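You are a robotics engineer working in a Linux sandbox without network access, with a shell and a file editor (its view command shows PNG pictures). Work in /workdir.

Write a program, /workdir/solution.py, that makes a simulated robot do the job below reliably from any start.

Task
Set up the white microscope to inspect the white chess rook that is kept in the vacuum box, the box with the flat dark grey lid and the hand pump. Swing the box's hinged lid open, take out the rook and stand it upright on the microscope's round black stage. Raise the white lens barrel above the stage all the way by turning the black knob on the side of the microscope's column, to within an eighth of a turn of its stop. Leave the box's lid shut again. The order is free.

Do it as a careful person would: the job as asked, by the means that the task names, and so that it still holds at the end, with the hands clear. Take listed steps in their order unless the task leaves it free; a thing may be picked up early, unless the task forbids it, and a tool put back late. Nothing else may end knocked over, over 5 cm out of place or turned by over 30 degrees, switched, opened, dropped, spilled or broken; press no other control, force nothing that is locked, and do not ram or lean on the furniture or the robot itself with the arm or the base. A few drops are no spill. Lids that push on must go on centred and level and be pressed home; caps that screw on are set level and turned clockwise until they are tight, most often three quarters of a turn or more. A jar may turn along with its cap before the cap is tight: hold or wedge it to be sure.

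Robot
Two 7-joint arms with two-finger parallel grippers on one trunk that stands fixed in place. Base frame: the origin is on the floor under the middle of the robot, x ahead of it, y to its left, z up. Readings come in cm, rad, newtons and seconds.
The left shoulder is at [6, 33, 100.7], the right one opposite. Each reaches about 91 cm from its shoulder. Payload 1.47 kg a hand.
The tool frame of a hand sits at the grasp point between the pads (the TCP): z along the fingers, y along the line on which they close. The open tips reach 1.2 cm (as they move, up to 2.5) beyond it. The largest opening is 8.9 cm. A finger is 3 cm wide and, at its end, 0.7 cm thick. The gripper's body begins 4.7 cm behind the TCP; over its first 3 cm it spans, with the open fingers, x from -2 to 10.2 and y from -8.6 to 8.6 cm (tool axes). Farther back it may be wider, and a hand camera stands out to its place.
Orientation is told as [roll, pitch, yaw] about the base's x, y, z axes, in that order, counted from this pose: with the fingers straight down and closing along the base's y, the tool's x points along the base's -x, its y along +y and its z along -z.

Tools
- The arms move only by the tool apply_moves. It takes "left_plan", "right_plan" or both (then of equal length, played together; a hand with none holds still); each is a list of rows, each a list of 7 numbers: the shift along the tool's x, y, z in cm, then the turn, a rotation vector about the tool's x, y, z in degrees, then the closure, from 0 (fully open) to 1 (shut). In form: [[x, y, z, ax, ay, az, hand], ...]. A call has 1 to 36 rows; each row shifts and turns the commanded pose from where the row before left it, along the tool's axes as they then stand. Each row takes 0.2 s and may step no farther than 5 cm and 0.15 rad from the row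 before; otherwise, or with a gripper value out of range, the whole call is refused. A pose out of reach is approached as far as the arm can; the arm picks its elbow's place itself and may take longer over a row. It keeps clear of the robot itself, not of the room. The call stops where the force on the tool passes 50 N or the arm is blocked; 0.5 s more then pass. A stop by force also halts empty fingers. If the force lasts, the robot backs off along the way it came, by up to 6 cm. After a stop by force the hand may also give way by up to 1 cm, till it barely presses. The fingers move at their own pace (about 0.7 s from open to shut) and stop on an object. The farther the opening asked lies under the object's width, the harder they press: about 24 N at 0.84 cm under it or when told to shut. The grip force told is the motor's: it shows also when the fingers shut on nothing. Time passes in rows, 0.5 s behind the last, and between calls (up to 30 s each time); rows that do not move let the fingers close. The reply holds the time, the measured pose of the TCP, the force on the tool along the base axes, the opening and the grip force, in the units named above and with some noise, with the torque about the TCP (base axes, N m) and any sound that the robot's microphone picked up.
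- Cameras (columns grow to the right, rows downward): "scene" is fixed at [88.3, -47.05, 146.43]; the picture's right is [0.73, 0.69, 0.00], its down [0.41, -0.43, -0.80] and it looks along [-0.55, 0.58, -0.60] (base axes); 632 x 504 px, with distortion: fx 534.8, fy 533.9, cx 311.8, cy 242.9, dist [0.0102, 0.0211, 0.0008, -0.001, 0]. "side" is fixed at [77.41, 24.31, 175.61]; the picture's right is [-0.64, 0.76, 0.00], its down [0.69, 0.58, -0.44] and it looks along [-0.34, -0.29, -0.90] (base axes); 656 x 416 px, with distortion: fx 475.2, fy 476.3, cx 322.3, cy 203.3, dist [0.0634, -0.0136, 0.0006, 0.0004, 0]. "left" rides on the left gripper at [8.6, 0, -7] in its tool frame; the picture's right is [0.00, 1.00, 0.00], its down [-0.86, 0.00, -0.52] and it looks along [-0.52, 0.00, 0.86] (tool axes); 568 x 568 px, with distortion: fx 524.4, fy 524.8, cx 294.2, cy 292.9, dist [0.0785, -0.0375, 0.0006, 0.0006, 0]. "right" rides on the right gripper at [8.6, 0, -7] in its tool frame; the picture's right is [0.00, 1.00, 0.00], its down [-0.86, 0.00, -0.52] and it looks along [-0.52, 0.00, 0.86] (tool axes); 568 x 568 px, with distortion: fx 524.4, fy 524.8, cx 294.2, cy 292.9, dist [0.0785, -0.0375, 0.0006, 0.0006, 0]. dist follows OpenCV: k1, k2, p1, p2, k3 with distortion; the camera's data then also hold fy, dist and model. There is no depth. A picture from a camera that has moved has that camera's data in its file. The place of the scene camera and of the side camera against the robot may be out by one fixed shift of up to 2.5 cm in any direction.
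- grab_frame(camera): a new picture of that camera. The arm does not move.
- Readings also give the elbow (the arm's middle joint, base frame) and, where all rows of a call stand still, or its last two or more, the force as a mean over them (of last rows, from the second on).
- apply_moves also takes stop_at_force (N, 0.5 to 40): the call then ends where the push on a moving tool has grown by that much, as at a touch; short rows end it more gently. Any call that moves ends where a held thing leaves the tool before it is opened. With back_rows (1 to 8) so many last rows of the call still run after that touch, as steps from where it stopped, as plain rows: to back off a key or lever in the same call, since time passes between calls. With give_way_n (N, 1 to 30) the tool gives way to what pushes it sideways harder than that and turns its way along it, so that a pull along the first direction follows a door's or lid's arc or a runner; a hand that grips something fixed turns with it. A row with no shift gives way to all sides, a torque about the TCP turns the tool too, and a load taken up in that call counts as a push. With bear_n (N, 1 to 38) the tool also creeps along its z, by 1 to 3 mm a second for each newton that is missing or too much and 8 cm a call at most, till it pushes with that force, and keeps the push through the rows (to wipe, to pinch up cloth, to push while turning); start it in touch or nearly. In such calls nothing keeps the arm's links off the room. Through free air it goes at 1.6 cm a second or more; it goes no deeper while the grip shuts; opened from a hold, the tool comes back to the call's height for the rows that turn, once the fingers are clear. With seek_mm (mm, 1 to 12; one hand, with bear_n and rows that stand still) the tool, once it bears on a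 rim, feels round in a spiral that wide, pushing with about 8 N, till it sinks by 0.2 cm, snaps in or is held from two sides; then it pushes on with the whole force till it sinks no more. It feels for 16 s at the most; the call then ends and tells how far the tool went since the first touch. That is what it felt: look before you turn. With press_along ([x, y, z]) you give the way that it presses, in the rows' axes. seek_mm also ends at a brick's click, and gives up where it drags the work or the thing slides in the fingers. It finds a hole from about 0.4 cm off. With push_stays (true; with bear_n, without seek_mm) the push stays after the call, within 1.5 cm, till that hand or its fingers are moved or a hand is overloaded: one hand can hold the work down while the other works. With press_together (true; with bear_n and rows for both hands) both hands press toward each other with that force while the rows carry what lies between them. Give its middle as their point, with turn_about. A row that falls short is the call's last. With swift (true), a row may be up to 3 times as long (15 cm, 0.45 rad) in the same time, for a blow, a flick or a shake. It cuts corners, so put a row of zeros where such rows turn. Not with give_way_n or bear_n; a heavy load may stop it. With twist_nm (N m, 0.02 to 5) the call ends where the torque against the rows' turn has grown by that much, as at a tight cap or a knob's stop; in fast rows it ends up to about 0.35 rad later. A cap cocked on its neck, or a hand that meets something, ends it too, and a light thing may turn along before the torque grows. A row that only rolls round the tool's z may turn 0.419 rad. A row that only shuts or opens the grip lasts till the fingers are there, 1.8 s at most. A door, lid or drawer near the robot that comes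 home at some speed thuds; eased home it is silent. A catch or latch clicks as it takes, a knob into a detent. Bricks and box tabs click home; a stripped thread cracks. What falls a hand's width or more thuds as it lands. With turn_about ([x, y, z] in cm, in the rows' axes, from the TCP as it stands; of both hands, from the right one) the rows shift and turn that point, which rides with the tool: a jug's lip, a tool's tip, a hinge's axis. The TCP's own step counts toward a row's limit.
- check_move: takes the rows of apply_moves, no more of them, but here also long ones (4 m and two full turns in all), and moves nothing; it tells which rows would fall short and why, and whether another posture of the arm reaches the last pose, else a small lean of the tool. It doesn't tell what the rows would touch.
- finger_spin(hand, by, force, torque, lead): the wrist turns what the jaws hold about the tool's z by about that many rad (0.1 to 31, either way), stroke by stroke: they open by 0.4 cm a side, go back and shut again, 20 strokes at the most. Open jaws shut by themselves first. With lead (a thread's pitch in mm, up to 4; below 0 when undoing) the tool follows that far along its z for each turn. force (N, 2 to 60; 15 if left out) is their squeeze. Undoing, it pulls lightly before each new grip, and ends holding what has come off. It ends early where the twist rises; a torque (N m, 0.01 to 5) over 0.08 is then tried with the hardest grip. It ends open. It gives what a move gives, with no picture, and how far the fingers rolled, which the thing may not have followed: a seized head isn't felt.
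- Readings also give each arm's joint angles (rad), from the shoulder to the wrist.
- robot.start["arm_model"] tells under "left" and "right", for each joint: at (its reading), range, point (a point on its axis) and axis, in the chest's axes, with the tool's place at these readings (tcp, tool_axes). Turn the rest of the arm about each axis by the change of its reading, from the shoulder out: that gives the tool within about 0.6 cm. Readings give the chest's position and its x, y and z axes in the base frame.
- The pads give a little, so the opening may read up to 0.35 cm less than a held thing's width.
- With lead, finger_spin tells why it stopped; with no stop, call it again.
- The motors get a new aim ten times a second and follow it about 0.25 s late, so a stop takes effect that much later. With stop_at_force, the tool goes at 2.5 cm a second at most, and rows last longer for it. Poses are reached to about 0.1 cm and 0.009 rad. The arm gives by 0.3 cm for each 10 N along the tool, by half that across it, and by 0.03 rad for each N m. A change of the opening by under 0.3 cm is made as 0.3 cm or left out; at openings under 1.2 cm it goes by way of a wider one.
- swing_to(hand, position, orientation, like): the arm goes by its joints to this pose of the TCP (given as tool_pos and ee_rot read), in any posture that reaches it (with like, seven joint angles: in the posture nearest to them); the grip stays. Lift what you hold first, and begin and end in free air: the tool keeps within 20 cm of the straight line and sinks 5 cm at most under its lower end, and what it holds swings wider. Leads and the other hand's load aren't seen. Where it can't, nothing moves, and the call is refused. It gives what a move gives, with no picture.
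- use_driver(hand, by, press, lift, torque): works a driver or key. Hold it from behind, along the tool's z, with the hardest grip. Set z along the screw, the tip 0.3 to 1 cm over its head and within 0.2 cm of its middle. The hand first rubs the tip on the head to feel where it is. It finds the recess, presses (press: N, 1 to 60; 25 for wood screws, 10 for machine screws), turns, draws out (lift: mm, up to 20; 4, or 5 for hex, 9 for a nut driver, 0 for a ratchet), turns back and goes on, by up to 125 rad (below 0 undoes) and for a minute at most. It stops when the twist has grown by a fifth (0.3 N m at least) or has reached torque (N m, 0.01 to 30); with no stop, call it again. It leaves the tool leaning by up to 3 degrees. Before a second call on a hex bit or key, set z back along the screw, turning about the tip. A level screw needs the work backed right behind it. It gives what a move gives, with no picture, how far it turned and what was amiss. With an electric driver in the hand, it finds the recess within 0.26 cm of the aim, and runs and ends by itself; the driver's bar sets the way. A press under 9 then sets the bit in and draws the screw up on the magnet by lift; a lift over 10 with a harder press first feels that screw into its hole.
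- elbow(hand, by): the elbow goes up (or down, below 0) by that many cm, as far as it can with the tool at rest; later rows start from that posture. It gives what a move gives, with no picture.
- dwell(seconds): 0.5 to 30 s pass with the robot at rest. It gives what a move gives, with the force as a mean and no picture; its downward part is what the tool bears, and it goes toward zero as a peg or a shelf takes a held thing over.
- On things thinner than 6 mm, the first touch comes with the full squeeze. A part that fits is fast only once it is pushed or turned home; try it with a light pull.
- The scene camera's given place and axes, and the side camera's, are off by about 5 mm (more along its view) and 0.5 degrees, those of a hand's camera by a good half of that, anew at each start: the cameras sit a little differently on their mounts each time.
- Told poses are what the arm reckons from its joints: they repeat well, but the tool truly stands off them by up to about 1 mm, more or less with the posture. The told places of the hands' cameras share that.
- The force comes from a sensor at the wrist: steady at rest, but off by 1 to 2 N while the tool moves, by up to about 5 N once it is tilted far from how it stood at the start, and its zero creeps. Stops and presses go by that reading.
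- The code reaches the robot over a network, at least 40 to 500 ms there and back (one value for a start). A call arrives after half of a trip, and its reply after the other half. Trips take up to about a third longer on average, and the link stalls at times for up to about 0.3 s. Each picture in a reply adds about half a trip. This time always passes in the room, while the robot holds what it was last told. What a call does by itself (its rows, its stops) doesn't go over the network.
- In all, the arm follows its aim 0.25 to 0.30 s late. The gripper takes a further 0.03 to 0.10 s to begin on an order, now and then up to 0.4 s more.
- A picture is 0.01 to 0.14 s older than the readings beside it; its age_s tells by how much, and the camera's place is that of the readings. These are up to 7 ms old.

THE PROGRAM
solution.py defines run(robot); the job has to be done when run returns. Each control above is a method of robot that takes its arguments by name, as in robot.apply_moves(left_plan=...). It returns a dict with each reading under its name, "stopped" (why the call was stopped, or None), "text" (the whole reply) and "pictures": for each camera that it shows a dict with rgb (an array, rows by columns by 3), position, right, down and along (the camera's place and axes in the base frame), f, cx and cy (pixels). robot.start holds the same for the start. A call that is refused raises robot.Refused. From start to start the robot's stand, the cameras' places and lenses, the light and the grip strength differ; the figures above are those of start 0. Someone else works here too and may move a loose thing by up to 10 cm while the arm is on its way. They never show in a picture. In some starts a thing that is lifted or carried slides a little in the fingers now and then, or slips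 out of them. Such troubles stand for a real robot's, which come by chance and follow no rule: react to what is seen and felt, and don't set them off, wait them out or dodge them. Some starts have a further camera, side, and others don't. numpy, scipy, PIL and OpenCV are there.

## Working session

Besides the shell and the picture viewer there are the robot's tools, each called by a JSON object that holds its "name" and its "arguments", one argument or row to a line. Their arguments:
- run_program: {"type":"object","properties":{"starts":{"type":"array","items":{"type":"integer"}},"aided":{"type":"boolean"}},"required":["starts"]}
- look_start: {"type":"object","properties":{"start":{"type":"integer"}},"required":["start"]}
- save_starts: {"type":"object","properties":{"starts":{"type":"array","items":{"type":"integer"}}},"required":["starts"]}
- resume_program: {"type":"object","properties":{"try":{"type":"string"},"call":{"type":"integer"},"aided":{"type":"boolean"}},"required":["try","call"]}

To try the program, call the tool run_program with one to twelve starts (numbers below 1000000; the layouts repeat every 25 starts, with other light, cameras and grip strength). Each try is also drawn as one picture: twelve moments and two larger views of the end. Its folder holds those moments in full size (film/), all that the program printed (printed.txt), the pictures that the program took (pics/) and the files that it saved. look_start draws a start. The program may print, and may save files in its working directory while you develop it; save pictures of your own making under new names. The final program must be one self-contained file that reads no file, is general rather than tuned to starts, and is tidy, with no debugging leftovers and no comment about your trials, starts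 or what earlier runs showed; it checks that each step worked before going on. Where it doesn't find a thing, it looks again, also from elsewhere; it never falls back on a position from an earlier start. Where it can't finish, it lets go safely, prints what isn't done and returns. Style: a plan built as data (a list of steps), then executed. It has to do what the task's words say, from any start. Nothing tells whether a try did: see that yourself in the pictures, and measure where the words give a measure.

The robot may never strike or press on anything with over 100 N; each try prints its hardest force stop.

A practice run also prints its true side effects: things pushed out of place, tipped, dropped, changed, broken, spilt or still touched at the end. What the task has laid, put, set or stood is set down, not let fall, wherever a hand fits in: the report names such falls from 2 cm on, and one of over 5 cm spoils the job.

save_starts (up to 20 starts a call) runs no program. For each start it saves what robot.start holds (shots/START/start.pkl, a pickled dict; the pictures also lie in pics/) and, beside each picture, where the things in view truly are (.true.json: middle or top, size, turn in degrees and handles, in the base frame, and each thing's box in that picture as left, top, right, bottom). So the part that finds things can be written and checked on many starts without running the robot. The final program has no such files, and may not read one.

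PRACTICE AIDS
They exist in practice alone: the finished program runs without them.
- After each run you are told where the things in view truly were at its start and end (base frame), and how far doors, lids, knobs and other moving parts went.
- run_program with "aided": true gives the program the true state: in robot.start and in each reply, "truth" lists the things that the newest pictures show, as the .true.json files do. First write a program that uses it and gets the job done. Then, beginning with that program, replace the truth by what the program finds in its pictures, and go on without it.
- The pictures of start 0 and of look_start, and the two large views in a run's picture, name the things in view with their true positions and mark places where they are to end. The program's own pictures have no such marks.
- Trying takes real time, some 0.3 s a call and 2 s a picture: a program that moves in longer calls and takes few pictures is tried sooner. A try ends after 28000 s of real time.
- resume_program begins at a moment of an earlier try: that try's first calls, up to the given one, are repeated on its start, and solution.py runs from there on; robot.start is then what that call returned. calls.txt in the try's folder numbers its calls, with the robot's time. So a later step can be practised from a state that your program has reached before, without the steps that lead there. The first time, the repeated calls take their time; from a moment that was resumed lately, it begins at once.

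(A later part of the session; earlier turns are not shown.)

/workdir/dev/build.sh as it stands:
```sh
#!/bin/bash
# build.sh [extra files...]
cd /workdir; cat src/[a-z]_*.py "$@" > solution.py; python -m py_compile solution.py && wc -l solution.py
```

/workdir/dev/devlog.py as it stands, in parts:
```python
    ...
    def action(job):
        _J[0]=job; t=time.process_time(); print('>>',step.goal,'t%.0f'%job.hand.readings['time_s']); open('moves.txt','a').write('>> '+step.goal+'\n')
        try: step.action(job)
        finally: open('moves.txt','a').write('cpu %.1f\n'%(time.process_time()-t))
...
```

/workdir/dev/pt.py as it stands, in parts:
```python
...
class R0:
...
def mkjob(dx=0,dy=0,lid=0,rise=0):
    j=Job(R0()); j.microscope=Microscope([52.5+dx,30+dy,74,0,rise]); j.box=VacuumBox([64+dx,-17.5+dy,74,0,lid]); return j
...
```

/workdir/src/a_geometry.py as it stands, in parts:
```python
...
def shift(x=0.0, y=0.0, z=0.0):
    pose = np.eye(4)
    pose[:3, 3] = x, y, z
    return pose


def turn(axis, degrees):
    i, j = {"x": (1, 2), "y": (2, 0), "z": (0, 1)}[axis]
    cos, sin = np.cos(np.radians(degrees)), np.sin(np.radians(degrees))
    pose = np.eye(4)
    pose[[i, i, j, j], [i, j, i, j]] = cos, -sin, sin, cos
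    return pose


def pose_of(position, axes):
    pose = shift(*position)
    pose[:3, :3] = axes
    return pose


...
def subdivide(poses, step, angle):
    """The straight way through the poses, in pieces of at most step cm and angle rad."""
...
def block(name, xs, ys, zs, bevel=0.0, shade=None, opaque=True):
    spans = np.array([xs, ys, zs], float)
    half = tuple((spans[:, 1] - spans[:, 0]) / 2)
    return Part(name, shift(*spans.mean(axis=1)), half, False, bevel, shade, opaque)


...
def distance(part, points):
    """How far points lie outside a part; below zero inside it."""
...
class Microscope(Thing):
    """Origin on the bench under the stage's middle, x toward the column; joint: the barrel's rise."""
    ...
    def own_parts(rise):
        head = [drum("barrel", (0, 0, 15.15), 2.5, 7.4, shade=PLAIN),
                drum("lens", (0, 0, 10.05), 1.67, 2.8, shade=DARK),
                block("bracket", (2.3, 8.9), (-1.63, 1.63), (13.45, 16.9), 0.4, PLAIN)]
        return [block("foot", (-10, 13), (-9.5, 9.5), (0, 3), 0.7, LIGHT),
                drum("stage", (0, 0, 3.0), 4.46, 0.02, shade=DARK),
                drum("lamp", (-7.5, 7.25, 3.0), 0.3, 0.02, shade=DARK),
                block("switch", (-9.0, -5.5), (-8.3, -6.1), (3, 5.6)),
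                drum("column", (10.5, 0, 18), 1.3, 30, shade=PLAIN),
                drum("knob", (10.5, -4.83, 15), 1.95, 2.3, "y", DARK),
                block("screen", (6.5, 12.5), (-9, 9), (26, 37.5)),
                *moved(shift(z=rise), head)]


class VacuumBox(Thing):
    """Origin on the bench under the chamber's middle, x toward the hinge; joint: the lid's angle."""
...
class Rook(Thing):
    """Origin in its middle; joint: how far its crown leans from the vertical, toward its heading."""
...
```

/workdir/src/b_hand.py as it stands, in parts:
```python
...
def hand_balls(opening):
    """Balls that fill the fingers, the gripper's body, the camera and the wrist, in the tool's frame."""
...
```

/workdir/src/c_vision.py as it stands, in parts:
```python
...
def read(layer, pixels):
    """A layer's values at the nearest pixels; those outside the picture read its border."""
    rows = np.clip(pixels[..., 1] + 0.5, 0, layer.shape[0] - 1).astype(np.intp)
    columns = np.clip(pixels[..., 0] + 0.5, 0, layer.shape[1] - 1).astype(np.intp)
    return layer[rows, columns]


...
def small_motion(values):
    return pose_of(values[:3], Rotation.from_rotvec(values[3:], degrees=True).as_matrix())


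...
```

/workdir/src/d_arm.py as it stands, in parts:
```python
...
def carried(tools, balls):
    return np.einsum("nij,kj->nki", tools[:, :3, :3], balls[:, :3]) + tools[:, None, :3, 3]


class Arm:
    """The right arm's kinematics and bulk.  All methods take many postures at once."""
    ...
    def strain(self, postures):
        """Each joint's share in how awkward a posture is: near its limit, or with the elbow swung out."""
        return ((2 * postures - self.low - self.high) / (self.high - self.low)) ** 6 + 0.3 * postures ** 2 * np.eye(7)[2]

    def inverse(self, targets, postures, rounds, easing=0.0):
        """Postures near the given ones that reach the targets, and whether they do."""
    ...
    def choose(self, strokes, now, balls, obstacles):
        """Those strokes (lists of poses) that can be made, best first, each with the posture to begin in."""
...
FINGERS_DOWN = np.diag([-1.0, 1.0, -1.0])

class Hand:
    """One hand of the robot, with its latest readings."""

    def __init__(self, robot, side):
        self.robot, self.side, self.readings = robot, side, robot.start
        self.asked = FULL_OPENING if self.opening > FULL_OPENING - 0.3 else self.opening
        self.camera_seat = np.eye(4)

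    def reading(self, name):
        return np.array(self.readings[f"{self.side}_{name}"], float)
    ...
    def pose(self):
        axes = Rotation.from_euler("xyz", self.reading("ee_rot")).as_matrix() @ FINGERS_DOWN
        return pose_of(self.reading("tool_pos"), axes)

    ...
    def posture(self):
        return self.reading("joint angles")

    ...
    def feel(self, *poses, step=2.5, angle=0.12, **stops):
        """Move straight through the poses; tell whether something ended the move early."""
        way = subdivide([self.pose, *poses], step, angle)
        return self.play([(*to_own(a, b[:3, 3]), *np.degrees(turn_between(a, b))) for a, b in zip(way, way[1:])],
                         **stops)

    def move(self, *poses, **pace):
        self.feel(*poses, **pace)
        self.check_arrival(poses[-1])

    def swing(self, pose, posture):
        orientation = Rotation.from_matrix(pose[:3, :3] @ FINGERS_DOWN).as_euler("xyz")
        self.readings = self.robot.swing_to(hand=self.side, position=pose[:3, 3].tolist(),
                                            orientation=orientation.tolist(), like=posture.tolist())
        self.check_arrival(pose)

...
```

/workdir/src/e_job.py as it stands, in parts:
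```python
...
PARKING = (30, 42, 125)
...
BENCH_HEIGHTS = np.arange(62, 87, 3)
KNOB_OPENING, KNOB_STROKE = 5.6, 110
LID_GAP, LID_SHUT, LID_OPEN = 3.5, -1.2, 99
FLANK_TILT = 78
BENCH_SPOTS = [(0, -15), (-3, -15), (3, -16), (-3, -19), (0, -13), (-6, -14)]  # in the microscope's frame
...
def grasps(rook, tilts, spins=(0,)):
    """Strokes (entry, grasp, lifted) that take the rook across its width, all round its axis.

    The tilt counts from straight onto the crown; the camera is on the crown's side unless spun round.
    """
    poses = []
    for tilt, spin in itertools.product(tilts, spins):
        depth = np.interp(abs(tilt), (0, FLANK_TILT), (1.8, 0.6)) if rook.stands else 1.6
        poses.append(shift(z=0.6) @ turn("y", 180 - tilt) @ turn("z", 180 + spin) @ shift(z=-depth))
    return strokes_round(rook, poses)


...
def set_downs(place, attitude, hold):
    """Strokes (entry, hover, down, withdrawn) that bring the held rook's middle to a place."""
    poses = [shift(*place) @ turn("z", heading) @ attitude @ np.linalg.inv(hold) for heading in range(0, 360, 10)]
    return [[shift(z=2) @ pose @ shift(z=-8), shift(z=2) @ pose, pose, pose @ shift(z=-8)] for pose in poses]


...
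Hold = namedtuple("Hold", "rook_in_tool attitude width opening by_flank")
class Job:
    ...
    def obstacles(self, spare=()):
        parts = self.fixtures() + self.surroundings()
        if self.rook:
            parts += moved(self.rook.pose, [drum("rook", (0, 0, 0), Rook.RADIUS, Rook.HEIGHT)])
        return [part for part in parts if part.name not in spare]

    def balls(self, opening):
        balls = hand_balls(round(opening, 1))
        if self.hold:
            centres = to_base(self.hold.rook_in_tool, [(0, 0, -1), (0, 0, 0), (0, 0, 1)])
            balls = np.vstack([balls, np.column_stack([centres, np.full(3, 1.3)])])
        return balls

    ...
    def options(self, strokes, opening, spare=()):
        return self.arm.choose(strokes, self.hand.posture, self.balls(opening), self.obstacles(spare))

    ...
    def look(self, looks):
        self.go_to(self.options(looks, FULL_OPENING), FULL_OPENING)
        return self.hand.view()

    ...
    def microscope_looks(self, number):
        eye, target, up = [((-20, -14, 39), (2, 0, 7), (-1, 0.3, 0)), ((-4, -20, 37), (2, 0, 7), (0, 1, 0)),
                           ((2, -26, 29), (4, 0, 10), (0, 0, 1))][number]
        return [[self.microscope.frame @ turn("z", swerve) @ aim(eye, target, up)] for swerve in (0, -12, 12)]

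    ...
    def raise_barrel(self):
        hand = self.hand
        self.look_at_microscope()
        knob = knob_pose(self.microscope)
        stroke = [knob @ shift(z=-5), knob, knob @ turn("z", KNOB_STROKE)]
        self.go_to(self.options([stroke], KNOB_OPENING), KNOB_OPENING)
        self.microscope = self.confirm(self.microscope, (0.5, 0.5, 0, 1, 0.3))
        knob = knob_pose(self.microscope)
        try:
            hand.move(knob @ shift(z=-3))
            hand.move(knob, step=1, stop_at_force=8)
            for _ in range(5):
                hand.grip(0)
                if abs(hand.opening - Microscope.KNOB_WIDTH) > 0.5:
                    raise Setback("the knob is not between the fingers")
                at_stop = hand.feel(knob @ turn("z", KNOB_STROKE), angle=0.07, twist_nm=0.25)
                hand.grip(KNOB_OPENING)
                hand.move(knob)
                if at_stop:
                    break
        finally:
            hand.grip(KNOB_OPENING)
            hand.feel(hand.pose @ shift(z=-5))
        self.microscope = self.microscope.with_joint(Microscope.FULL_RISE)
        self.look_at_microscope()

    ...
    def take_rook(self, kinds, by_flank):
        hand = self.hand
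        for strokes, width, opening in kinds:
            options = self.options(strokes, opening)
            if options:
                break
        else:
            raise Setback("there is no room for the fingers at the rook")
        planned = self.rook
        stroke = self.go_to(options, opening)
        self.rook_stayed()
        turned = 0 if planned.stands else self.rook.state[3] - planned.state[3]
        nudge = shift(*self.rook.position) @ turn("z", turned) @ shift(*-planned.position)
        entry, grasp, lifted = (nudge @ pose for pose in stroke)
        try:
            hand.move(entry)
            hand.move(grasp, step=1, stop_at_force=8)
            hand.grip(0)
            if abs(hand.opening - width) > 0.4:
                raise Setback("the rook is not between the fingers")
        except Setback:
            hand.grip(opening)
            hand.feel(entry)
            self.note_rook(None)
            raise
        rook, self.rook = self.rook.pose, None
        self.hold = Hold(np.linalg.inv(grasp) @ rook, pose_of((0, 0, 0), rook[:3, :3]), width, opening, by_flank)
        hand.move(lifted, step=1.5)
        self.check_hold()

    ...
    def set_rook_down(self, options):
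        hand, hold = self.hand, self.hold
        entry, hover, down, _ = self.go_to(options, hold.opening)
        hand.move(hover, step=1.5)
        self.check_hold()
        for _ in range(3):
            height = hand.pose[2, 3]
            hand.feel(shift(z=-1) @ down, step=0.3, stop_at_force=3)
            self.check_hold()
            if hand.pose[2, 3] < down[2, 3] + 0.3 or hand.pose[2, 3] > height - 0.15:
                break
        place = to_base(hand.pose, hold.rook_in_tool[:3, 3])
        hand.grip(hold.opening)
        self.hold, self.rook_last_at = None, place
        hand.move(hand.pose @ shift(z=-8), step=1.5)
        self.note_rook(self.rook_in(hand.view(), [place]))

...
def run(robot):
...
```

```bash
cd /workdir; python - <<'E'
s=open('src/e_job.py').read()
s=s.replace('''        stroke = [knob @ shift(z=-5), knob, knob @ turn("z", KNOB_STROKE)]
''','''        stroke = [knob @ KNOB_ENTRY, knob, knob @ turn("z", KNOB_STROKE)]
''').replace('hand.move(knob @ shift(z=-3))','hand.move(knob @ KNOB_ENTRY)').replace('hand.feel(hand.pose @ shift(z=-5))','hand.feel(knob @ KNOB_ENTRY)')
s=s.replace('KNOB_OPENING, KNOB_STROKE = 5.6, 110','KNOB_OPENING, KNOB_STROKE, KNOB_ENTRY = 5.6, 110, shift(x=3.5, z=-4)')
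open('src/e_job.py','w').write(s)
E
cat >> dev/pt.py <<'E'
class Refused(Exception): pass
class Fake:
    Refused=Refused
    def __init__(s,i=0):
        s.start=R0(i).start; s.r=dict(s.start); s.arm=Arm(s.start); s.stopw=0; s.n=0; s.verbose=False
    def put(s,T,q):
        s.r=dict(s.r); s.r['right_tool_pos']=T[:3,3]; s.r['right_ee_rot']=Rotation.from_matrix(T[:3,:3]@FINGERS_DOWN).as_euler('xyz'); s.r['right_joint angles']=q; s.r['stopped']=None; s.n+=1; return s.r
    def swing_to(s,hand,position,orientation,like):
        T=pose_of(position,Rotation.from_euler('xyz',orientation).as_matrix()@FINGERS_DOWN)
        if s.verbose: print('     swing',T[:3,3],np.array(like))
        return s.put(T,np.array(like))
    def apply_moves(s,left_plan=None,right_plan=None,**kw):
        if left_plan: s.r=dict(s.r,left_tool_pos=PARKING); return s.r
        T=pose_of(s.r['right_tool_pos'],Rotation.from_euler('xyz',s.r['right_ee_rot']).as_matrix()@FINGERS_DOWN); q=np.array([s.r['right_joint angles']])
        for row in right_plan:
            assert np.linalg.norm(row[:3])<5 and np.linalg.norm(row[3:6])<8.59
            T=T@small_motion(np.array(row[:6])); q,ok=s.arm.inverse(T,q,4)
            if not ok[0]: print('     UNREACH',T[:3,3],q)
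        w=8.9*(1-row[6]); s.r['right_gripper_width']=w if w>0.1 else s.stopw
        if 'stop_at_force' in kw and kw['stop_at_force']==3: T=shift(z=1)@T
        r=s.put(T,q[0])
        if 'twist_nm' in kw: r['stopped']='twist'
        return r
def dry(dx=0,dy=0,rook=None,only_rook=False,verbose=False,i=0):
    robot=Fake(i); robot.verbose=verbose; W={}
    W['rook']=Rook([64+dx,-17.5+dy,78.2,0,0]) if rook is None else Rook(np.add(rook,[dx,dy,0,0,0]))
    class J(Job):
        def __init__(s,r):
            Job0.__init__(s,r); s.microscope=Microscope([52.5+dx,30+dy,74,0,3.6*only_rook]); s.box=VacuumBox([64+dx,-17.5+dy,74,0,99*only_rook]); s.hand.view=lambda *a:None; W['job']=s
        def follow(s,thing,*a): return thing
        def check_camera(s):
            if not only_rook:
                for n in range(3): s.look(s.microscope_looks(n))
            s.camera_checked=True
        def rook_in(s,view,places): return W['rook']
        def raise_barrel(s): robot.stopw=3.9; Job0.raise_barrel(s)
        def take_rook(s,kinds,by_flank):
            g=s.hand.grip
            def grip(o):
                if o==0: robot.stopw=5.2 if s.hand.asked==7 else 3.1
                g(o)
            s.hand.grip=grip
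            try: Job0.take_rook(s,kinds,by_flank)
            finally: del s.hand.grip
        def set_rook_down(s,options):
            if options:
                T=options[0][0][2]@s.hold.rook_in_tool; a=T[:3,2]
                W['rook']=Rook([*T[:3,3],0,0] if a[2]>.9 else [*T[:3,3],np.degrees(np.arctan2(a[1],a[0])),90])
            Job0.set_rook_down(s,options)
    global Job,PLAN
    P0=PLAN; log=[]
    def wrap(st):
        def act(job):
            t=time.time(); n=robot.n
            try: getattr(job,st.action.__name__)()
            finally:
                log.append(st.action.__name__)
                if verbose: print('>>',st.goal,'%.1fs'%(time.time()-t),robot.n-n,'calls')
        return st._replace(action=act)
    PLAN=[wrap(s) for s in P0]; Job=J
    try: run(robot)
    finally: PLAN=P0; Job=Job0
    return log
Job0=Job
E
sed -i 's/    class J(Job):/    class J(Job0):/' dev/pt.py
cat > /tmp/t9.py <<'E'
exec(open('/workdir/dev/pt.py').read())
dry(verbose=True)
E
time python /tmp/t9.py
```

```text
     swing [ 39.44   6.11 114.31] [ 1.01 -0.09 -0.17  1.72  0.08  1.24 -2.16]
     swing [ 38.79  20.45 106.2 ] [ 0.95  0.13  0.03  1.83  0.27  0.66 -1.86]
     swing [ 43.15  17.01 101.77] [ 0.78  0.18  0.02  1.9   0.92  0.71 -2.06]
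     swing [ 50.61  12.62 100.43] [ 0.6   0.23  0.02  1.97  1.58  0.76 -2.26]
     swing [54.99 13.24 97.03] [ 0.47  0.49  0.02  1.77  1.62  1.04 -2.29]
     swing [59.03 11.2  93.85] [ 0.34  0.75  0.03  1.56  1.65  1.33 -2.32]
>> check the hand camera 0.2s 6 calls
     swing [59.03 11.2  93.85] [ 0.34  0.75  0.03  1.56  1.65  1.33 -2.32]
     swing [61.38 15.7  93.26] [ 0.41  0.86  0.05  1.42  1.76  1.24 -2.32]
     swing [63.  20.  92.5] [ 0.47  0.97  0.06  1.28  1.87  1.16 -2.32]
     swing [61.39 15.68 93.27] [ 0.4   0.86  0.05  1.42  1.76  1.24 -2.32]
     swing [59.03 11.2  93.85] [ 0.33  0.75  0.05  1.56  1.65  1.32 -2.32]
>> raise the barrel 0.3s 14 calls
     swing [ 55.61  -3.07 103.33] [ 0.25  0.27 -0.03  1.75  1.03  1.29 -2.26]
     swing [ 50.81 -22.24 111.33] [ 0.16 -0.22 -0.11  1.95  0.42  1.27 -2.2 ]
     swing [ 51.59 -29.95 103.79] [ 0.22 -0.23 -0.08  2.14 -0.19  1.04 -1.46]
     swing [ 53.6  -31.22 101.28] [ 0.28 -0.25 -0.05  2.34 -0.81  0.81 -0.72]
     swing [ 52.92 -24.99  97.54] [ 0.35 -0.26 -0.03  2.53 -1.43  0.59  0.02]
     swing [ 45.06 -17.5   89.62] [ 0.41 -0.28  0.    2.72 -2.04  0.36  0.76]
     swing [ 64.32 -21.58 116.43] [ 0.39  0.04 -0.26  1.61  0.2   1.02 -1.56]
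     swing [ 49.22 -22.68 110.63] [ 0.41 -0.47 -0.31  2.28  0.41  0.9  -1.77]
>> open the lid 0.7s 14 calls
     swing [ 51.25 -21.16 108.26] [ 0.41 -0.43 -0.27  2.36  0.52  0.7  -1.61]
     swing [ 52.7  -20.75 105.53] [ 0.41 -0.39 -0.23  2.44  0.62  0.5  -1.44]
>> find the rook 0.5s 2 calls
     swing [ 59.3  -17.19  99.67] [ 0.35  0.05 -0.13  2.01  0.32  0.79 -1.38]
     swing [ 64.  -17.5  89.6] [ 0.28  0.5  -0.02  1.57  0.01  1.07 -1.32]
>> take the rook from above 1.1s 7 calls
     swing [60.94 -0.7  93.52] [ 0.54  0.61 -0.02  1.28  0.01  1.25 -1.31]
     swing [52.5 15.  89. ] [ 0.81  0.78 -0.01  1.13  0.01  1.23 -1.3 ]
>> set the rook on the bench 1.6s 6 calls
     swing [42.68 18.03 86.02] [ 0.89  0.72 -0.12  1.36  0.55  1.22 -1.56]
     swing [37.71 21.23 85.77] [ 0.97  0.67 -0.23  1.59  1.09  1.18 -1.84]
     swing [38.41 22.29 86.48] [ 1.05  0.61 -0.33  1.82  1.63  1.13 -2.12]
     swing [43.29 19.06 86.27] [ 1.14  0.56 -0.44  2.05  2.17  1.09 -2.4 ]
     swing [49.76 10.26 82.36] [ 1.2   0.6  -0.53  2.24  2.76  1.11 -2.73]
>> take the rook by its flank 0.3s 9 calls
>> stand the rook on the stage 2.1s 0 calls
Could not stand the rook on the stage: there is no clear way for the arm.
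>> stand the rook on the stage 2.1s 0 calls
Could not stand the rook on the stage: there is no clear way for the arm.
>> stand the rook on the stage 2.1s 0 calls
Could not stand the rook on the stage: there is no clear way for the arm.
>> stand the rook on the stage 2.1s 0 calls
Could not stand the rook on the stage: there is no clear way for the arm.
>> stand the rook on the stage 2.0s 0 calls
Could not stand the rook on the stage: there is no clear way for the arm.
>> stand the rook on the stage 2.1s 0 calls
Could not stand the rook on the stage: there is no clear way for the arm.
>> stand the rook on the stage 2.2s 0 calls
Could not stand the rook on the stage: there is no clear way for the arm.
>> stand the rook on the stage 2.1s 0 calls
Could not stand the rook on the stage: there is no clear way for the arm.
Not done: stand the rook on the stage/workdir/src/e_job.py:218: UserWarning: Gimbal lock detected. Setting third angle to zero since it is not possible to uniquely determine all angles.
  self.go_to(self.options([stroke], KNOB_OPENING), KNOB_OPENING)
/workdir/src/d_arm.py:166: UserWarning: Gimbal lock detected. Setting third angle to zero since it is not possible to uniquely determine all angles.
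  self.readings = self.robot.swing_to(hand=self.side, position=pose[:3, 3].tolist(),
/workdir/src/d_arm.py:149: UserWarning: Gimbal lock detected. Setting third angle to zero since it is not possible to uniquely determine all angles.
  self.readings = self.robot.apply_moves(**{f"{self.side}_plan": rows[first:first + 36]}, **stops)

real	0m22.065s
user	0m21.383s
sys	0m0.607s
```

```bash
cd /workdir; python - <<'E'
s=open('src/d_arm.py').read()
s=s.replace('''        orientation = Rotation.from_matrix(pose[:3, :3] @ FINGERS_DOWN).as_euler("xyz")
        self.readings = self.robot.swing_to(hand=self.side, position=pose[:3, 3].tolist(),
                                            orientation=orientation.tolist(), like=posture.tolist())
''','''        self.readings = self.robot.swing_to(hand=self.side, position=pose[:3, 3].tolist(),
                                            orientation=roll_pitch_yaw(pose), like=posture.tolist())
''').replace('''class Hand:
''','''def roll_pitch_yaw(pose):
    axes = pose[:3, :3] @ FINGERS_DOWN
    yaw = np.arctan2(axes[1, 0], axes[0, 0])
    rest = turn("z", -np.degrees(yaw))[:3, :3] @ axes
    return [float(angle) for angle in (np.arctan2(-rest[1, 2], rest[1, 1]), np.arctan2(-rest[2, 0], rest[0, 0]), yaw)]


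class Hand:
''')
open('src/d_arm.py','w').write(s)
E
sed -i "s/s.r\['right_ee_rot'\]=Rotation.from_matrix(T\[:3,:3\]@FINGERS_DOWN).as_euler('xyz')/s.r['right_ee_rot']=roll_pitch_yaw(T)/" dev/pt.py
grep -n "q \[" runs/005_start1/printed.txt | sed 's/F \[.*\] w/ w/' | cut -c1-170 | head -14
cat > /tmp/t9.py <<'E'
exec(open('/workdir/dev/pt.py').read())
j=mkjob(lid=99,rise=3.6); rook=Rook([52.5,15,76.6,0,0]); j.rook=rook
for s,q in j.options(grasps(rook,[78]),5.5): print('grasp az',np.degrees(np.arctan2(s[1][1,2],s[1][0,2])).round(),q)
s=j.options(grasps(rook,[78]),5.5)[0][0]; j.rook=None
j.hold=Hold(np.linalg.inv(s[1])@rook.pose,np.eye(4),3.1,5.5,True)
for s in set_downs((52.5,30,79.6),np.eye(4),j.hold.rook_in_tool):
    az=np.degrees(np.arctan2(s[1][1,2],s[1][0,2])).round()
    if 75<az<125:
        print(az); balls=j.balls(5.5); P=np.array(subdivide(s,2,.2)); C=carried(P,balls)
        r=sorted((float((distance(p,C)-balls[:,3]).min()),p.name,balls[np.unravel_index((distance(p,C)-balls[:,3]).argmin(),C.shape[:2])[1]].round(1).tolist()) for p in j.obstacles()); print(' hand',[(round(a,2),b,c) for a,b,c in r[:4]])
E
python /tmp/t9.py
```

```text
1: t 1.9 left [34.95, 30.04, 124.99] [-0.003, 0.0, -0.002]  w 8.87 0.1 q [ 0.6  -0.46 -0.29  1.6  -0.14  1.97 -2.86]  
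2: t 5.0 right [46.11, -27.53, 111.93] [-0.003, 0.004, -1.571]  w 3.47 0.1 q [ 0.95 -0.31 -0.67  1.84 -0.18  1.55 -1.26]  
3: t 7.5 right [40.52, -27.45, 89.32] [0.91, -0.002, -1.567]  w 3.47 0.1 q [ 0.47 -0.62 -0.48  2.97 -2.31  0.29  0.58]  
4: t 10.7 right [45.17, -27.57, 85.71] [0.908, -0.004, -1.569]  w 3.47 0.1 q [ 0.78 -0.3  -0.71  2.79 -2.62  0.4   0.98]  
5:5 t 12.0 right [45.15, -27.5, 88.36] [0.885, 0.002, -1.576]  w 3.56 1.8 q [ 0.66 -0.38 -0.62  2.79 -2.43  0.3   0.76]  
7:25 t 14.1 right [49.28, -27.5, 96.07] [0.812, 0.005, -1.568]  w 3.53 0.3 q [ 0.27 -0.39 -0.33  2.7  -1.5   0.06 -0.18]  
9:45 t 16.3 right [54.46, -27.51, 103.37] [0.738, -0.004, -1.576]  w 3.53 0.4 q [ 0.61 -0.41 -0.5   2.5  -0.79  0.35 -0.84]  
11:70 t 18.8 right [63.17, -27.42, 108.69] [0.635, -0.001, -1.569]  w 3.53 0.2 q [ 0.85 -0.14 -0.71  2.07 -0.3   0.56 -1.25]  
13:88 t 20.8 right [70.39, -27.56, 110.13] [0.574, 0.002, -1.567]  w 3.47 0.0 q [ 0.77  0.21 -0.74  1.69  0.15  0.72 -1.58]  
15:98 t 22.3 right [74.4, -27.39, 109.85] [0.531, 0.002, -1.573]  w 3.47 0.1 q [ 0.67  0.42 -0.73  1.44  0.33  0.87 -1.66]  
17:101 t 23.4 right [75.36, -27.58, 109.72] [0.517, 0.002, -1.573]  w 3.6 2.7 q [ 0.62  0.47 -0.71  1.36  0.36  0.91 -1.68]  
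19: t 25.0 right [70.97, -27.51, 116.72] [0.538, -0.002, -1.566]  w 3.47 0.0 q [ 0.72  0.28 -0.75  1.4   0.21  0.99 -1.61]  
21: t 28.2 right [49.32, -27.41, 103.15] [0.0, 0.038, -0.004]  w 3.47 0.1 q [ 0.74 -0.13 -0.57  1.97 -0.07  1.32 -2.95]  
23: t 31.5 right [52.38, -25.01, 92.85] [0.426, 0.134, -1.506]  w 3.47 0.2 q [ 0.58 -0.2  -0.43  2.53  0.03  0.36 -1.49]  
grasp az 60.0 [ 1.2   0.6  -0.53  2.24  2.76  1.11 -2.73]
grasp az 30.0 [ 0.44  0.6   0.51  2.23 -2.7   1.13  2.72]
grasp az 15.0 [ 0.84  0.62  0.27  2.1  -2.25  1.18  2.69]
80.0
 hand [(-0.03, 'switch', [0.0, -2.0, -9.0, 3.3]), (0.29, 'stage', [-1.6, -0.0, 0.9, 1.3]), (0.3, 'foot', [-1.6, -0.0, 0.9, 1.3]), (1.73, 'barrel', [9.5, 0.0, -8.2, 2.4])]
90.0
 hand [(-0.67, 'wall', [0.0, 0.0, -25.0, 4.5]), (-0.67, 'wall', [0.0, 0.0, -25.0, 4.5]), (0.2, 'switch', [-0.7, -5.4, -3.9, 1.0]), (0.29, 'stage', [-1.6, -0.0, 0.9, 1.3])]
100.0
 hand [(-0.31, 'wall', [0.0, 0.0, -25.0, 4.5]), (0.11, 'switch', [-0.7, -6.0, -4.5, 1.0]), (0.29, 'stage', [-1.6, -0.0, 0.9, 1.3]), (0.3, 'foot', [-1.6, -0.0, 0.9, 1.3])]
110.0
 hand [(0.29, 'stage', [-1.6, -0.0, 0.9, 1.3]), (0.3, 'foot', [-1.6, -0.0, 0.9, 1.3]), (0.67, 'switch', [0.0, -6.6, -5.2, 1.5]), (0.89, 'wall', [0.0, 0.0, -25.0, 4.5])]
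120.0
 hand [(-0.28, 'column', [0.0, 6.6, -5.2, 1.5]), (0.29, 'stage', [-1.6, -0.0, 0.9, 1.3]), (0.3, 'foot', [-1.6, -0.0, 0.9, 1.3]), (0.9, 'knob', [0.7, 6.0, -4.5, 1.0])]
```

```bash
cd /workdir; python - <<'E'
s=open('src/e_job.py').read()
s=s.replace('''for heading in range(0, 360, 10)]
    return [[shift(z=2) @ pose @ shift(z=-8), shift(z=2) @ pose, pose, pose @ shift(z=-8)] for pose in poses]''','''for heading in range(0, 360, 6)]
    return [[shift(z=3) @ pose @ shift(z=-6), shift(z=1.8) @ pose, pose, shift(z=3) @ pose @ shift(z=-6)]
            for pose in poses]''')
s=s.replace('FLANK_TILT = 78','FLANK_TILT = 76')
s=s.replace('''np.column_stack([centres, np.full(3, 1.3)])''','''np.column_stack([centres, np.full(3, 1.7)])''')
s=s.replace('''self.arm.choose(strokes, self.hand.posture, self.balls(opening), self.obstacles(spare))''','''self.arm.choose(strokes, self.hand.posture, hand_balls(opening), self.obstacles(spare))''')
s=s.replace('''        hand.move(hand.pose @ shift(z=-8), step=1.5)''','''        hand.move(entry, step=1.5)''')
open('src/e_job.py','w').write(s)
E
cat > /tmp/t9.py <<'E'
exec(open('/workdir/dev/pt.py').read())
for dx,dy in ((0,0),(-5,-10),(-5,0),(0,-10)):
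    j=mkjob(dx,dy,lid=99,rise=3.6); rook=Rook([52.5+dx,15+dy,76.6,0,0]); j.rook=rook
    def show(tag,opts):
        for s,q in opts:
            balls=hand_balls(5.5); P=np.array(subdivide(s,2,.2)); C=carried(P,balls)
            r=sorted((round(float((distance(p,C)-balls[:,3]).min()),2),p.name) for p in j.obstacles())[:3]
            print(tag,np.degrees(np.arctan2(s[1][1,2],s[1][0,2])).round(),q,r)
    o=j.options(grasps(rook,[FLANK_TILT]),5.5); show('grasp',o)
    s=o[0][0]; j.rook=None
    j.hold=Hold(np.linalg.inv(s[1])@rook.pose,np.eye(4),3.1,5.5,True)
    show('  stage',j.options(set_downs((52.5+dx,30+dy,79.6),np.eye(4),j.hold.rook_in_tool),5.5)[:5])
dry(verbose=True,only_rook=True)
E
python /tmp/t9.py
```

```text
grasp 60.0 [ 1.22  0.58 -0.55  2.23  2.74  1.05 -2.71] [(1.0, 'rook'), (1.44, 'bench'), (2.62, 'foot')]
grasp 30.0 [ 0.42  0.58  0.53  2.23 -2.68  1.07  2.7 ] [(1.0, 'rook'), (1.44, 'bench'), (1.8, 'foot')]
grasp 15.0 [ 0.84  0.6   0.25  2.09 -2.22  1.12  2.67] [(0.27, 'switch'), (0.42, 'foot'), (1.0, 'rook')]
  stage 108.0 [ 0.56  1.06  0.06  1.18  1.5   1.18 -2.2 ] [(0.7, 'switch'), (0.84, 'knob'), (1.31, 'column')]
  stage 84.0 [ 0.83  0.78 -0.14  1.67  2.15  0.93 -2.49] [(0.63, 'switch'), (1.34, 'barrel'), (1.43, 'stage')]
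  stage 90.0 [ 0.72  0.83 -0.05  1.59  1.97  0.96 -2.43] [(0.5, 'switch'), (1.34, 'barrel'), (1.43, 'stage')]
  stage 114.0 [ 0.54  1.2   0.06  0.94  1.39  1.29 -2.1 ] [(0.25, 'knob'), (0.47, 'column'), (1.14, 'switch')]
  stage 102.0 [ 0.59  0.97  0.04  1.35  1.63  1.09 -2.29] [(0.37, 'switch'), (1.34, 'barrel'), (1.43, 'stage')]
grasp 60.0 [ 1.09  0.37 -0.55  2.58  2.59  1.21 -2.84] [(1.0, 'rook'), (1.44, 'bench'), (2.62, 'foot')]
grasp 30.0 [ 0.39  0.34  0.49  2.61 -2.75  1.16  2.9 ] [(1.0, 'rook'), (1.44, 'bench'), (1.8, 'foot')]
grasp 15.0 [ 0.78  0.38  0.31  2.49 -2.27  1.22  2.84] [(0.27, 'switch'), (0.42, 'foot'), (1.0, 'rook')]
grasp 45.0 [-0.83  1.21  1.19  2.58  2.93  0.89  2.03] [(1.0, 'rook'), (1.44, 'bench'), (2.17, 'foot')]
  stage 108.0 [ 0.46  0.77  0.03  1.7   1.53  1.26 -2.44] [(0.7, 'switch'), (0.84, 'knob'), (1.31, 'column')]
  stage 114.0 [ 0.42  0.85  0.06  1.55  1.4   1.33 -2.38] [(0.25, 'knob'), (0.47, 'column'), (1.14, 'switch')]
  stage 84.0 [ 0.83  0.54 -0.24  2.11  2.16  1.11 -2.64] [(0.63, 'switch'), (1.34, 'barrel'), (1.43, 'stage')]
  stage 90.0 [ 0.71  0.58 -0.16  2.02  1.99  1.14 -2.59] [(0.5, 'switch'), (1.34, 'barrel'), (1.43, 'stage')]
  stage 102.0 [ 0.52  0.69 -0.02  1.82  1.67  1.21 -2.49] [(0.37, 'switch'), (1.34, 'barrel'), (1.43, 'stage')]
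grasp 60.0 [ 1.36  0.52 -0.59  2.37  2.83  1.07 -2.76] [(1.0, 'rook'), (1.44, 'bench'), (2.62, 'foot')]
grasp 30.0 [ 0.58  0.51  0.47  2.33 -2.57  1.13  2.75] [(1.0, 'rook'), (1.44, 'bench'), (1.8, 'foot')]
grasp 15.0 [ 0.97  0.55  0.22  2.18 -2.12  1.17  2.7 ] [(0.27, 'switch'), (0.42, 'foot'), (1.0, 'rook')]
  stage 108.0 [ 0.61  0.92  0.04  1.43  1.6   1.15 -2.32] [(0.7, 'switch'), (0.84, 'knob'), (1.31, 'column')]
  stage 114.0 [ 0.58  1.01  0.06  1.27  1.47  1.24 -2.24] [(0.25, 'knob'), (0.47, 'column'), (1.14, 'switch')]
  stage 84.0 [ 0.98  0.69 -0.23  1.84  2.27  0.96 -2.56] [(0.63, 'switch'), (1.34, 'barrel'), (1.43, 'stage')]
  stage 90.0 [ 0.85  0.73 -0.13  1.76  2.09  0.99 -2.51] [(0.5, 'switch'), (1.34, 'barrel'), (1.43, 'stage')]
  stage 102.0 [ 0.67  0.84  0.    1.56  1.75  1.08 -2.39] [(0.37, 'switch'), (1.34, 'barrel'), (1.43, 'stage')]
grasp 60.0 [ 0.97  0.45 -0.52  2.43  2.52  1.19 -2.78] [(1.0, 'rook'), (1.44, 'bench'), (2.62, 'foot')]
grasp 30.0 [ 0.14  0.44  0.62  2.49 -2.88  1.11  2.82] [(1.0, 'rook'), (1.44, 'bench'), (1.8, 'foot')]
grasp 45.0 [-0.73  1.08  1.16  2.43  2.9   0.8   2.22] [(1.0, 'rook'), (1.44, 'bench'), (2.17, 'foot')]
grasp 15.0 [ 0.58  0.44  0.37  2.4  -2.4   1.18  2.8 ] [(0.27, 'switch'), (0.42, 'foot'), (1.0, 'rook')]
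  stage 108.0 [ 0.41  0.89  0.05  1.48  1.46  1.29 -2.34] [(0.7, 'switch'), (0.84, 'knob'), (1.31, 'column')]
  stage 84.0 [ 0.71  0.63 -0.17  1.94  2.06  1.08 -2.57] [(0.63, 'switch'), (1.34, 'barrel'), (1.43, 'stage')]
  stage 114.0 [ 0.38  0.99  0.07  1.3   1.34  1.37 -2.27] [(0.25, 'knob'), (0.47, 'column'), (1.14, 'switch')]
  stage 90.0 [ 0.6   0.68 -0.09  1.85  1.89  1.12 -2.52] [(0.5, 'switch'), (1.34, 'barrel'), (1.43, 'stage')]
  stage 102.0 [ 0.45  0.81  0.02  1.62  1.59  1.21 -2.4 ] [(0.37, 'switch'), (1.34, 'barrel'), (1.43, 'stage')]
>> check the hand camera 0.0s 0 calls
     swing [ 45.53 -13.25 114.3 ] [ 0.57 -0.13 -0.2   1.7   0.19  1.55 -2.35]
     swing [ 56.06 -20.75 106.68] [ 0.07  0.04 -0.04  1.79  0.49  1.29 -2.25]
>> find the rook 0.5s 2 calls
     swing [ 60.37 -19.82  98.07] [ 0.15  0.27  0.    1.68  0.24  1.18 -2.03]
     swing [ 64.  -17.5  89.6] [ 0.23  0.5   0.04  1.57 -0.02  1.07 -1.82]
>> take the rook from above 1.1s 7 calls
     swing [60.92 -0.69 93.03] [ 0.5   0.62  0.05  1.29 -0.03  1.24 -1.81]
     swing [52.5 15.  88. ] [ 0.77  0.79  0.05  1.15 -0.04  1.21 -1.8 ]
>> set the rook on the bench 2.6s 6 calls
     swing [40.9  19.05 85.02] [ 0.89  0.71 -0.1   1.42  0.64  1.18 -2.  ]
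     swing [37.02 22.17 86.48] [ 1.    0.63 -0.26  1.7   1.32  1.15 -2.2 ]
     swing [41.68 20.79 85.4 ] [ 1.11  0.61 -0.4   1.97  2.03  1.1  -2.46]
     swing [49.78 10.29 82.55] [ 1.21  0.58 -0.54  2.23  2.74  1.05 -2.71]
>> take the rook by its flank 0.2s 8 calls
     swing [51.36 20.03 85.43] [ 1.03  0.67 -0.34  1.88  2.43  0.91 -2.54]
     swing [51.83 23.63 84.8 ] [ 0.84  0.78 -0.15  1.67  2.16  0.93 -2.49]
>> stand the rook on the stage 0.6s 6 calls
     swing [54.69 14.29 95.12] [ 0.68  0.47 -0.14  1.82  1.75  0.93 -2.33]
     swing [ 55.     2.69 102.62] [ 0.52  0.17 -0.14  1.97  1.34  0.94 -2.17]
     swing [ 53.06  -9.94 107.54] [ 0.36 -0.14 -0.14  2.12  0.93  0.94 -2.01]
     swing [ 49.22 -22.68 110.63] [ 0.2  -0.45 -0.14  2.27  0.52  0.94 -1.85]
     swing [ 63.95 -20.69 115.76] [ 0.24  0.05 -0.09  1.61  0.2   1.04 -1.58]
     swing [ 76.57 -17.5  115.42] [ 0.27  0.56 -0.03  0.94 -0.12  1.13 -1.3 ]
     swing [ 46.88 -18.17  99.61] [ 0.25 -0.5   0.14  2.7  -1.45  0.35  0.92]
     swing [ 45.91 -19.05 108.96] [ 0.28 -0.73  0.11  2.69 -0.83  0.38  1.03]
>> shut the lid 0.7s 15 calls
     swing [51.25  1.67 98.73] [ 0.13  0.06  0.31  2.37 -0.92 -0.31  0.53]
     swing [50.82 10.16 93.85] [-0.02  0.86  0.52  2.05 -1.01 -1.    0.04]
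>> look the result over 0.2s 2 calls
Done.
```

```bash
cd /workdir; python - <<'E'
s=open('src/e_job.py').read()
s=s.replace('''        depth = np.interp(abs(tilt), (0, FLANK_TILT), (1.8, 0.6)) if rook.stands else 1.6
        poses.append(shift(z=0.6) @''','''        depth = np.interp(abs(tilt), (0, FLANK_TILT), (1.5, 0.6)) if rook.stands else 1.6
        poses.append(shift(z=0.9) @''')
s=s.replace('''pose_of((0, 0, 0), rook[:3, :3]), width, opening, by_flank)''','''pose_of((0, 0, 0), rook[:3, :3]), width,
                         min(opening, width + 1.6), by_flank)''')
open('src/e_job.py','w').write(s)
s=open('src/a_geometry.py').read()
s=s.replace('block("switch", (-9.0, -5.5), (-8.3, -6.1), (3, 5.6))','block("switch", (-8.7, -6.2), (-7.9, -6.5), (3, 5.6))')
open('src/a_geometry.py','w').write(s)
s=open('src/d_arm.py').read()
s=s.replace('''        """Each joint's share in how awkward a posture is: near its limit, or with the elbow swung out."""
        return ((2 * postures - self.low - self.high) / (self.high - self.low)) ** 6 + 0.3 * postures ** 2 * np.eye(7)[2]
''','''        """Each joint's share in how awkward a posture is: near a limit, elbow swung out, wrist bent back."""
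        strain = ((2 * postures - self.low - self.high) / (self.high - self.low)) ** 6
        strain[:, 2] += 0.3 * postures[:, 2] ** 2
        strain[:, 5] += np.minimum(postures[:, 5] - 0.3, 0) ** 2
        return strain
''')
open('src/d_arm.py','w').write(s)
E
dev/build.sh dev/devlog.py
```

```text
1223 solution.py
```

{"name": "run_program", "arguments": {
  "starts": [0],
  "aided": true
}}

```text
start 0: the program ran to its end; ended at 273 s after 138 calls; force stops 0; side effects: none; picture: runs/009_start0/film.png
truly, at the start (base frame, cm): vacuum box lid middle [63.8, -17.5, 84.7], turned to -0.0 degrees (shut 0.0, open 100.0); microscope stage top [52.5, 30.0, 77.0], turned -90.0 degrees; microscope focus knob middle [63.0, 25.3, 89.0], turned to 300.0 degrees (shut 0.0, open 300.0); microscope head middle [54.2, 30.0, 88.6], slid to 3.6 (shut 0.0, open 3.7)
truly, at the end (base frame, cm): vacuum box lid middle [78.3, -17.5, 96.4], turned to 98.9 degrees (shut 0.0, open 100.0); resin rook middle [52.5, 29.9, 79.6], turned -60.0 degrees; microscope stage top [52.5, 30.0, 77.0], turned -90.0 degrees; microscope focus knob middle [63.0, 25.3, 89.0], turned to 3.0 degrees (shut 0.0, open 300.0); vacuum pump handle middle [71.1, -34.0, 90.0], slid to -0.0 (shut 0.0, open 7.0); insert press handle middle [95.3, 9.0, 95.7], slid to -0.0 (shut 0.0, open 6.2); vacuum box middle [64.1, -21.0, 80.5], turned -90.0 degrees; microscope head middle [54.2, 30.0, 92.2], slid to 0.04 (shut 0.0, open 3.7); insert press power switch middle [88.4, 2.2, 79.5], turned to -24.0 degrees (shut -24.0, open 24.0)
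truly, parts that move: vacuum box lid turns from 0 (shut) to 100 (open) degrees: -0 at the start, -0 to 100 on the way, 98.9 at the end; microscope focus knob turns from 0 (shut) to 300 (open) degrees: 300 at the start, 2.9 to 300 on the way, 3 at the end; microscope head slides from 0 (shut) to 37 (open) mm: 36 at the start, 0.3 to 36 on the way, 0.4 at the end; microscope power switch turns from -24 (shut) to 24 (open) degrees: -24 at the start, -24 to -24 on the way, -24 at the end; insert press power switch turns from -24 (shut) to 24 (open) degrees: -24 at the start, -24 to -24 on the way, -24 at the end; insert press handle slides from 0 (shut) to 62 (open) mm: -0 at the start, -0 to -0 on the way, -0 at the end; white lead first plug latch tab turns from 0 (shut) to 7 (open) degrees: -0 at the start, -0 to -0 on the way, -0 at the end; green lead first plug latch tab turns from 0 (shut) to 7 (open) degrees: -0 at the start, -0 to -0 on the way, -0 at the end
v16 rook [52.48 30.06 79.59  0.    0.  ] score 0.73 0.73 true [ 52.5  29.9  79.6 -60.    0. ]
>> shut the lid t189
   v17 box agree 0.90 err [ 0.31  0.19 -0.01 -0.18 -2.94]
   v18 box agree 0.79 err [ 0.14  0.3  -0.01 -0.74 -2.34]
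      play5 {'stop_at_force': 8} t218 p[ 78.28 -17.4  111.76] w3.43 F[0.1 0.2 0.5] q[ 0.24  0.57  0.01  1.04 -0.17  1.   -1.25] armroom 9.3 stopped in row 5 (right hand): the force on the tool changed by as much as was asked; the  
Could not shut the lid: the hand did not get where it should (stopped in row 5 (right hand): the force on the tool changed by as much as was asked; the commanded pose now lies on the row's line, as far along as the tool got).
>> shut the lid t220
   v19 box agree 0.90 err [ 0.01  0.06 -0.01 -0.33 -2.23]
   v20 box agree 0.75 err [ 0.14  0.25 -0.01 -0.63 -2.3 ]
      play5 {'stop_at_force': 8} t235 p[ 78.7  -17.32 111.49] w3.47 F[ 0.4  0.5 -0.4] q[ 0.27  0.61 -0.03  0.97 -0.13  1.04 -1.28] armroom 9.0 stopped in row 5 (right hand): the force on the tool changed by as much as was asked; the  
Could not shut the lid: the hand did not get where it should (stopped in row 5 (right hand): the force on the tool changed by as much as was asked; the commanded pose now lies on the row's line, as far along as the tool got).
>> shut the lid t236
   v21 box agree 0.91 err [-0.03  0.04 -0.01 -0.3  -2.01]
   v22 box agree 0.79 err [ 0.12  0.27 -0.01 -0.68 -2.38]
      play5 {'stop_at_force': 8} t253 p[ 78.68 -17.38 111.72] w3.47 F[0.4 0.3 0.6] q[ 0.29  0.6  -0.07  1.   -0.1   1.01 -1.29] armroom 9.0 stopped in row 5 (right hand): the force on the tool changed by as much as was asked; the  
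Could not shut the lid: the hand did not get where it should (stopped in row 5 (right hand): the force on the tool changed by as much as was asked; the commanded pose now lies on the row's line, as far along as the tool got).
>> shut the lid t255
   v23 box agree 0.91 err [ 0.01  0.05 -0.01 -0.31 -2.13]
   v24 box agree 0.79 err [ 0.13  0.26 -0.01 -0.6  -2.21]
      play5 {'stop_at_force': 8} t271 p[ 78.69 -17.34 111.65] w3.54 F[0.6 0.2 1.3] q[ 0.26  0.62 -0.03  0.96 -0.13  1.05 -1.28] armroom 9.2 stopped in row 5 (right hand): the force on the tool changed by as much as was asked; the  
Could not shut the lid: the hand did not get where it should (stopped in row 5 (right hand): the force on the tool changed by as much as was asked; the commanded pose now lies on the row's line, as far along as the tool got).
Not done: shut the lid
```

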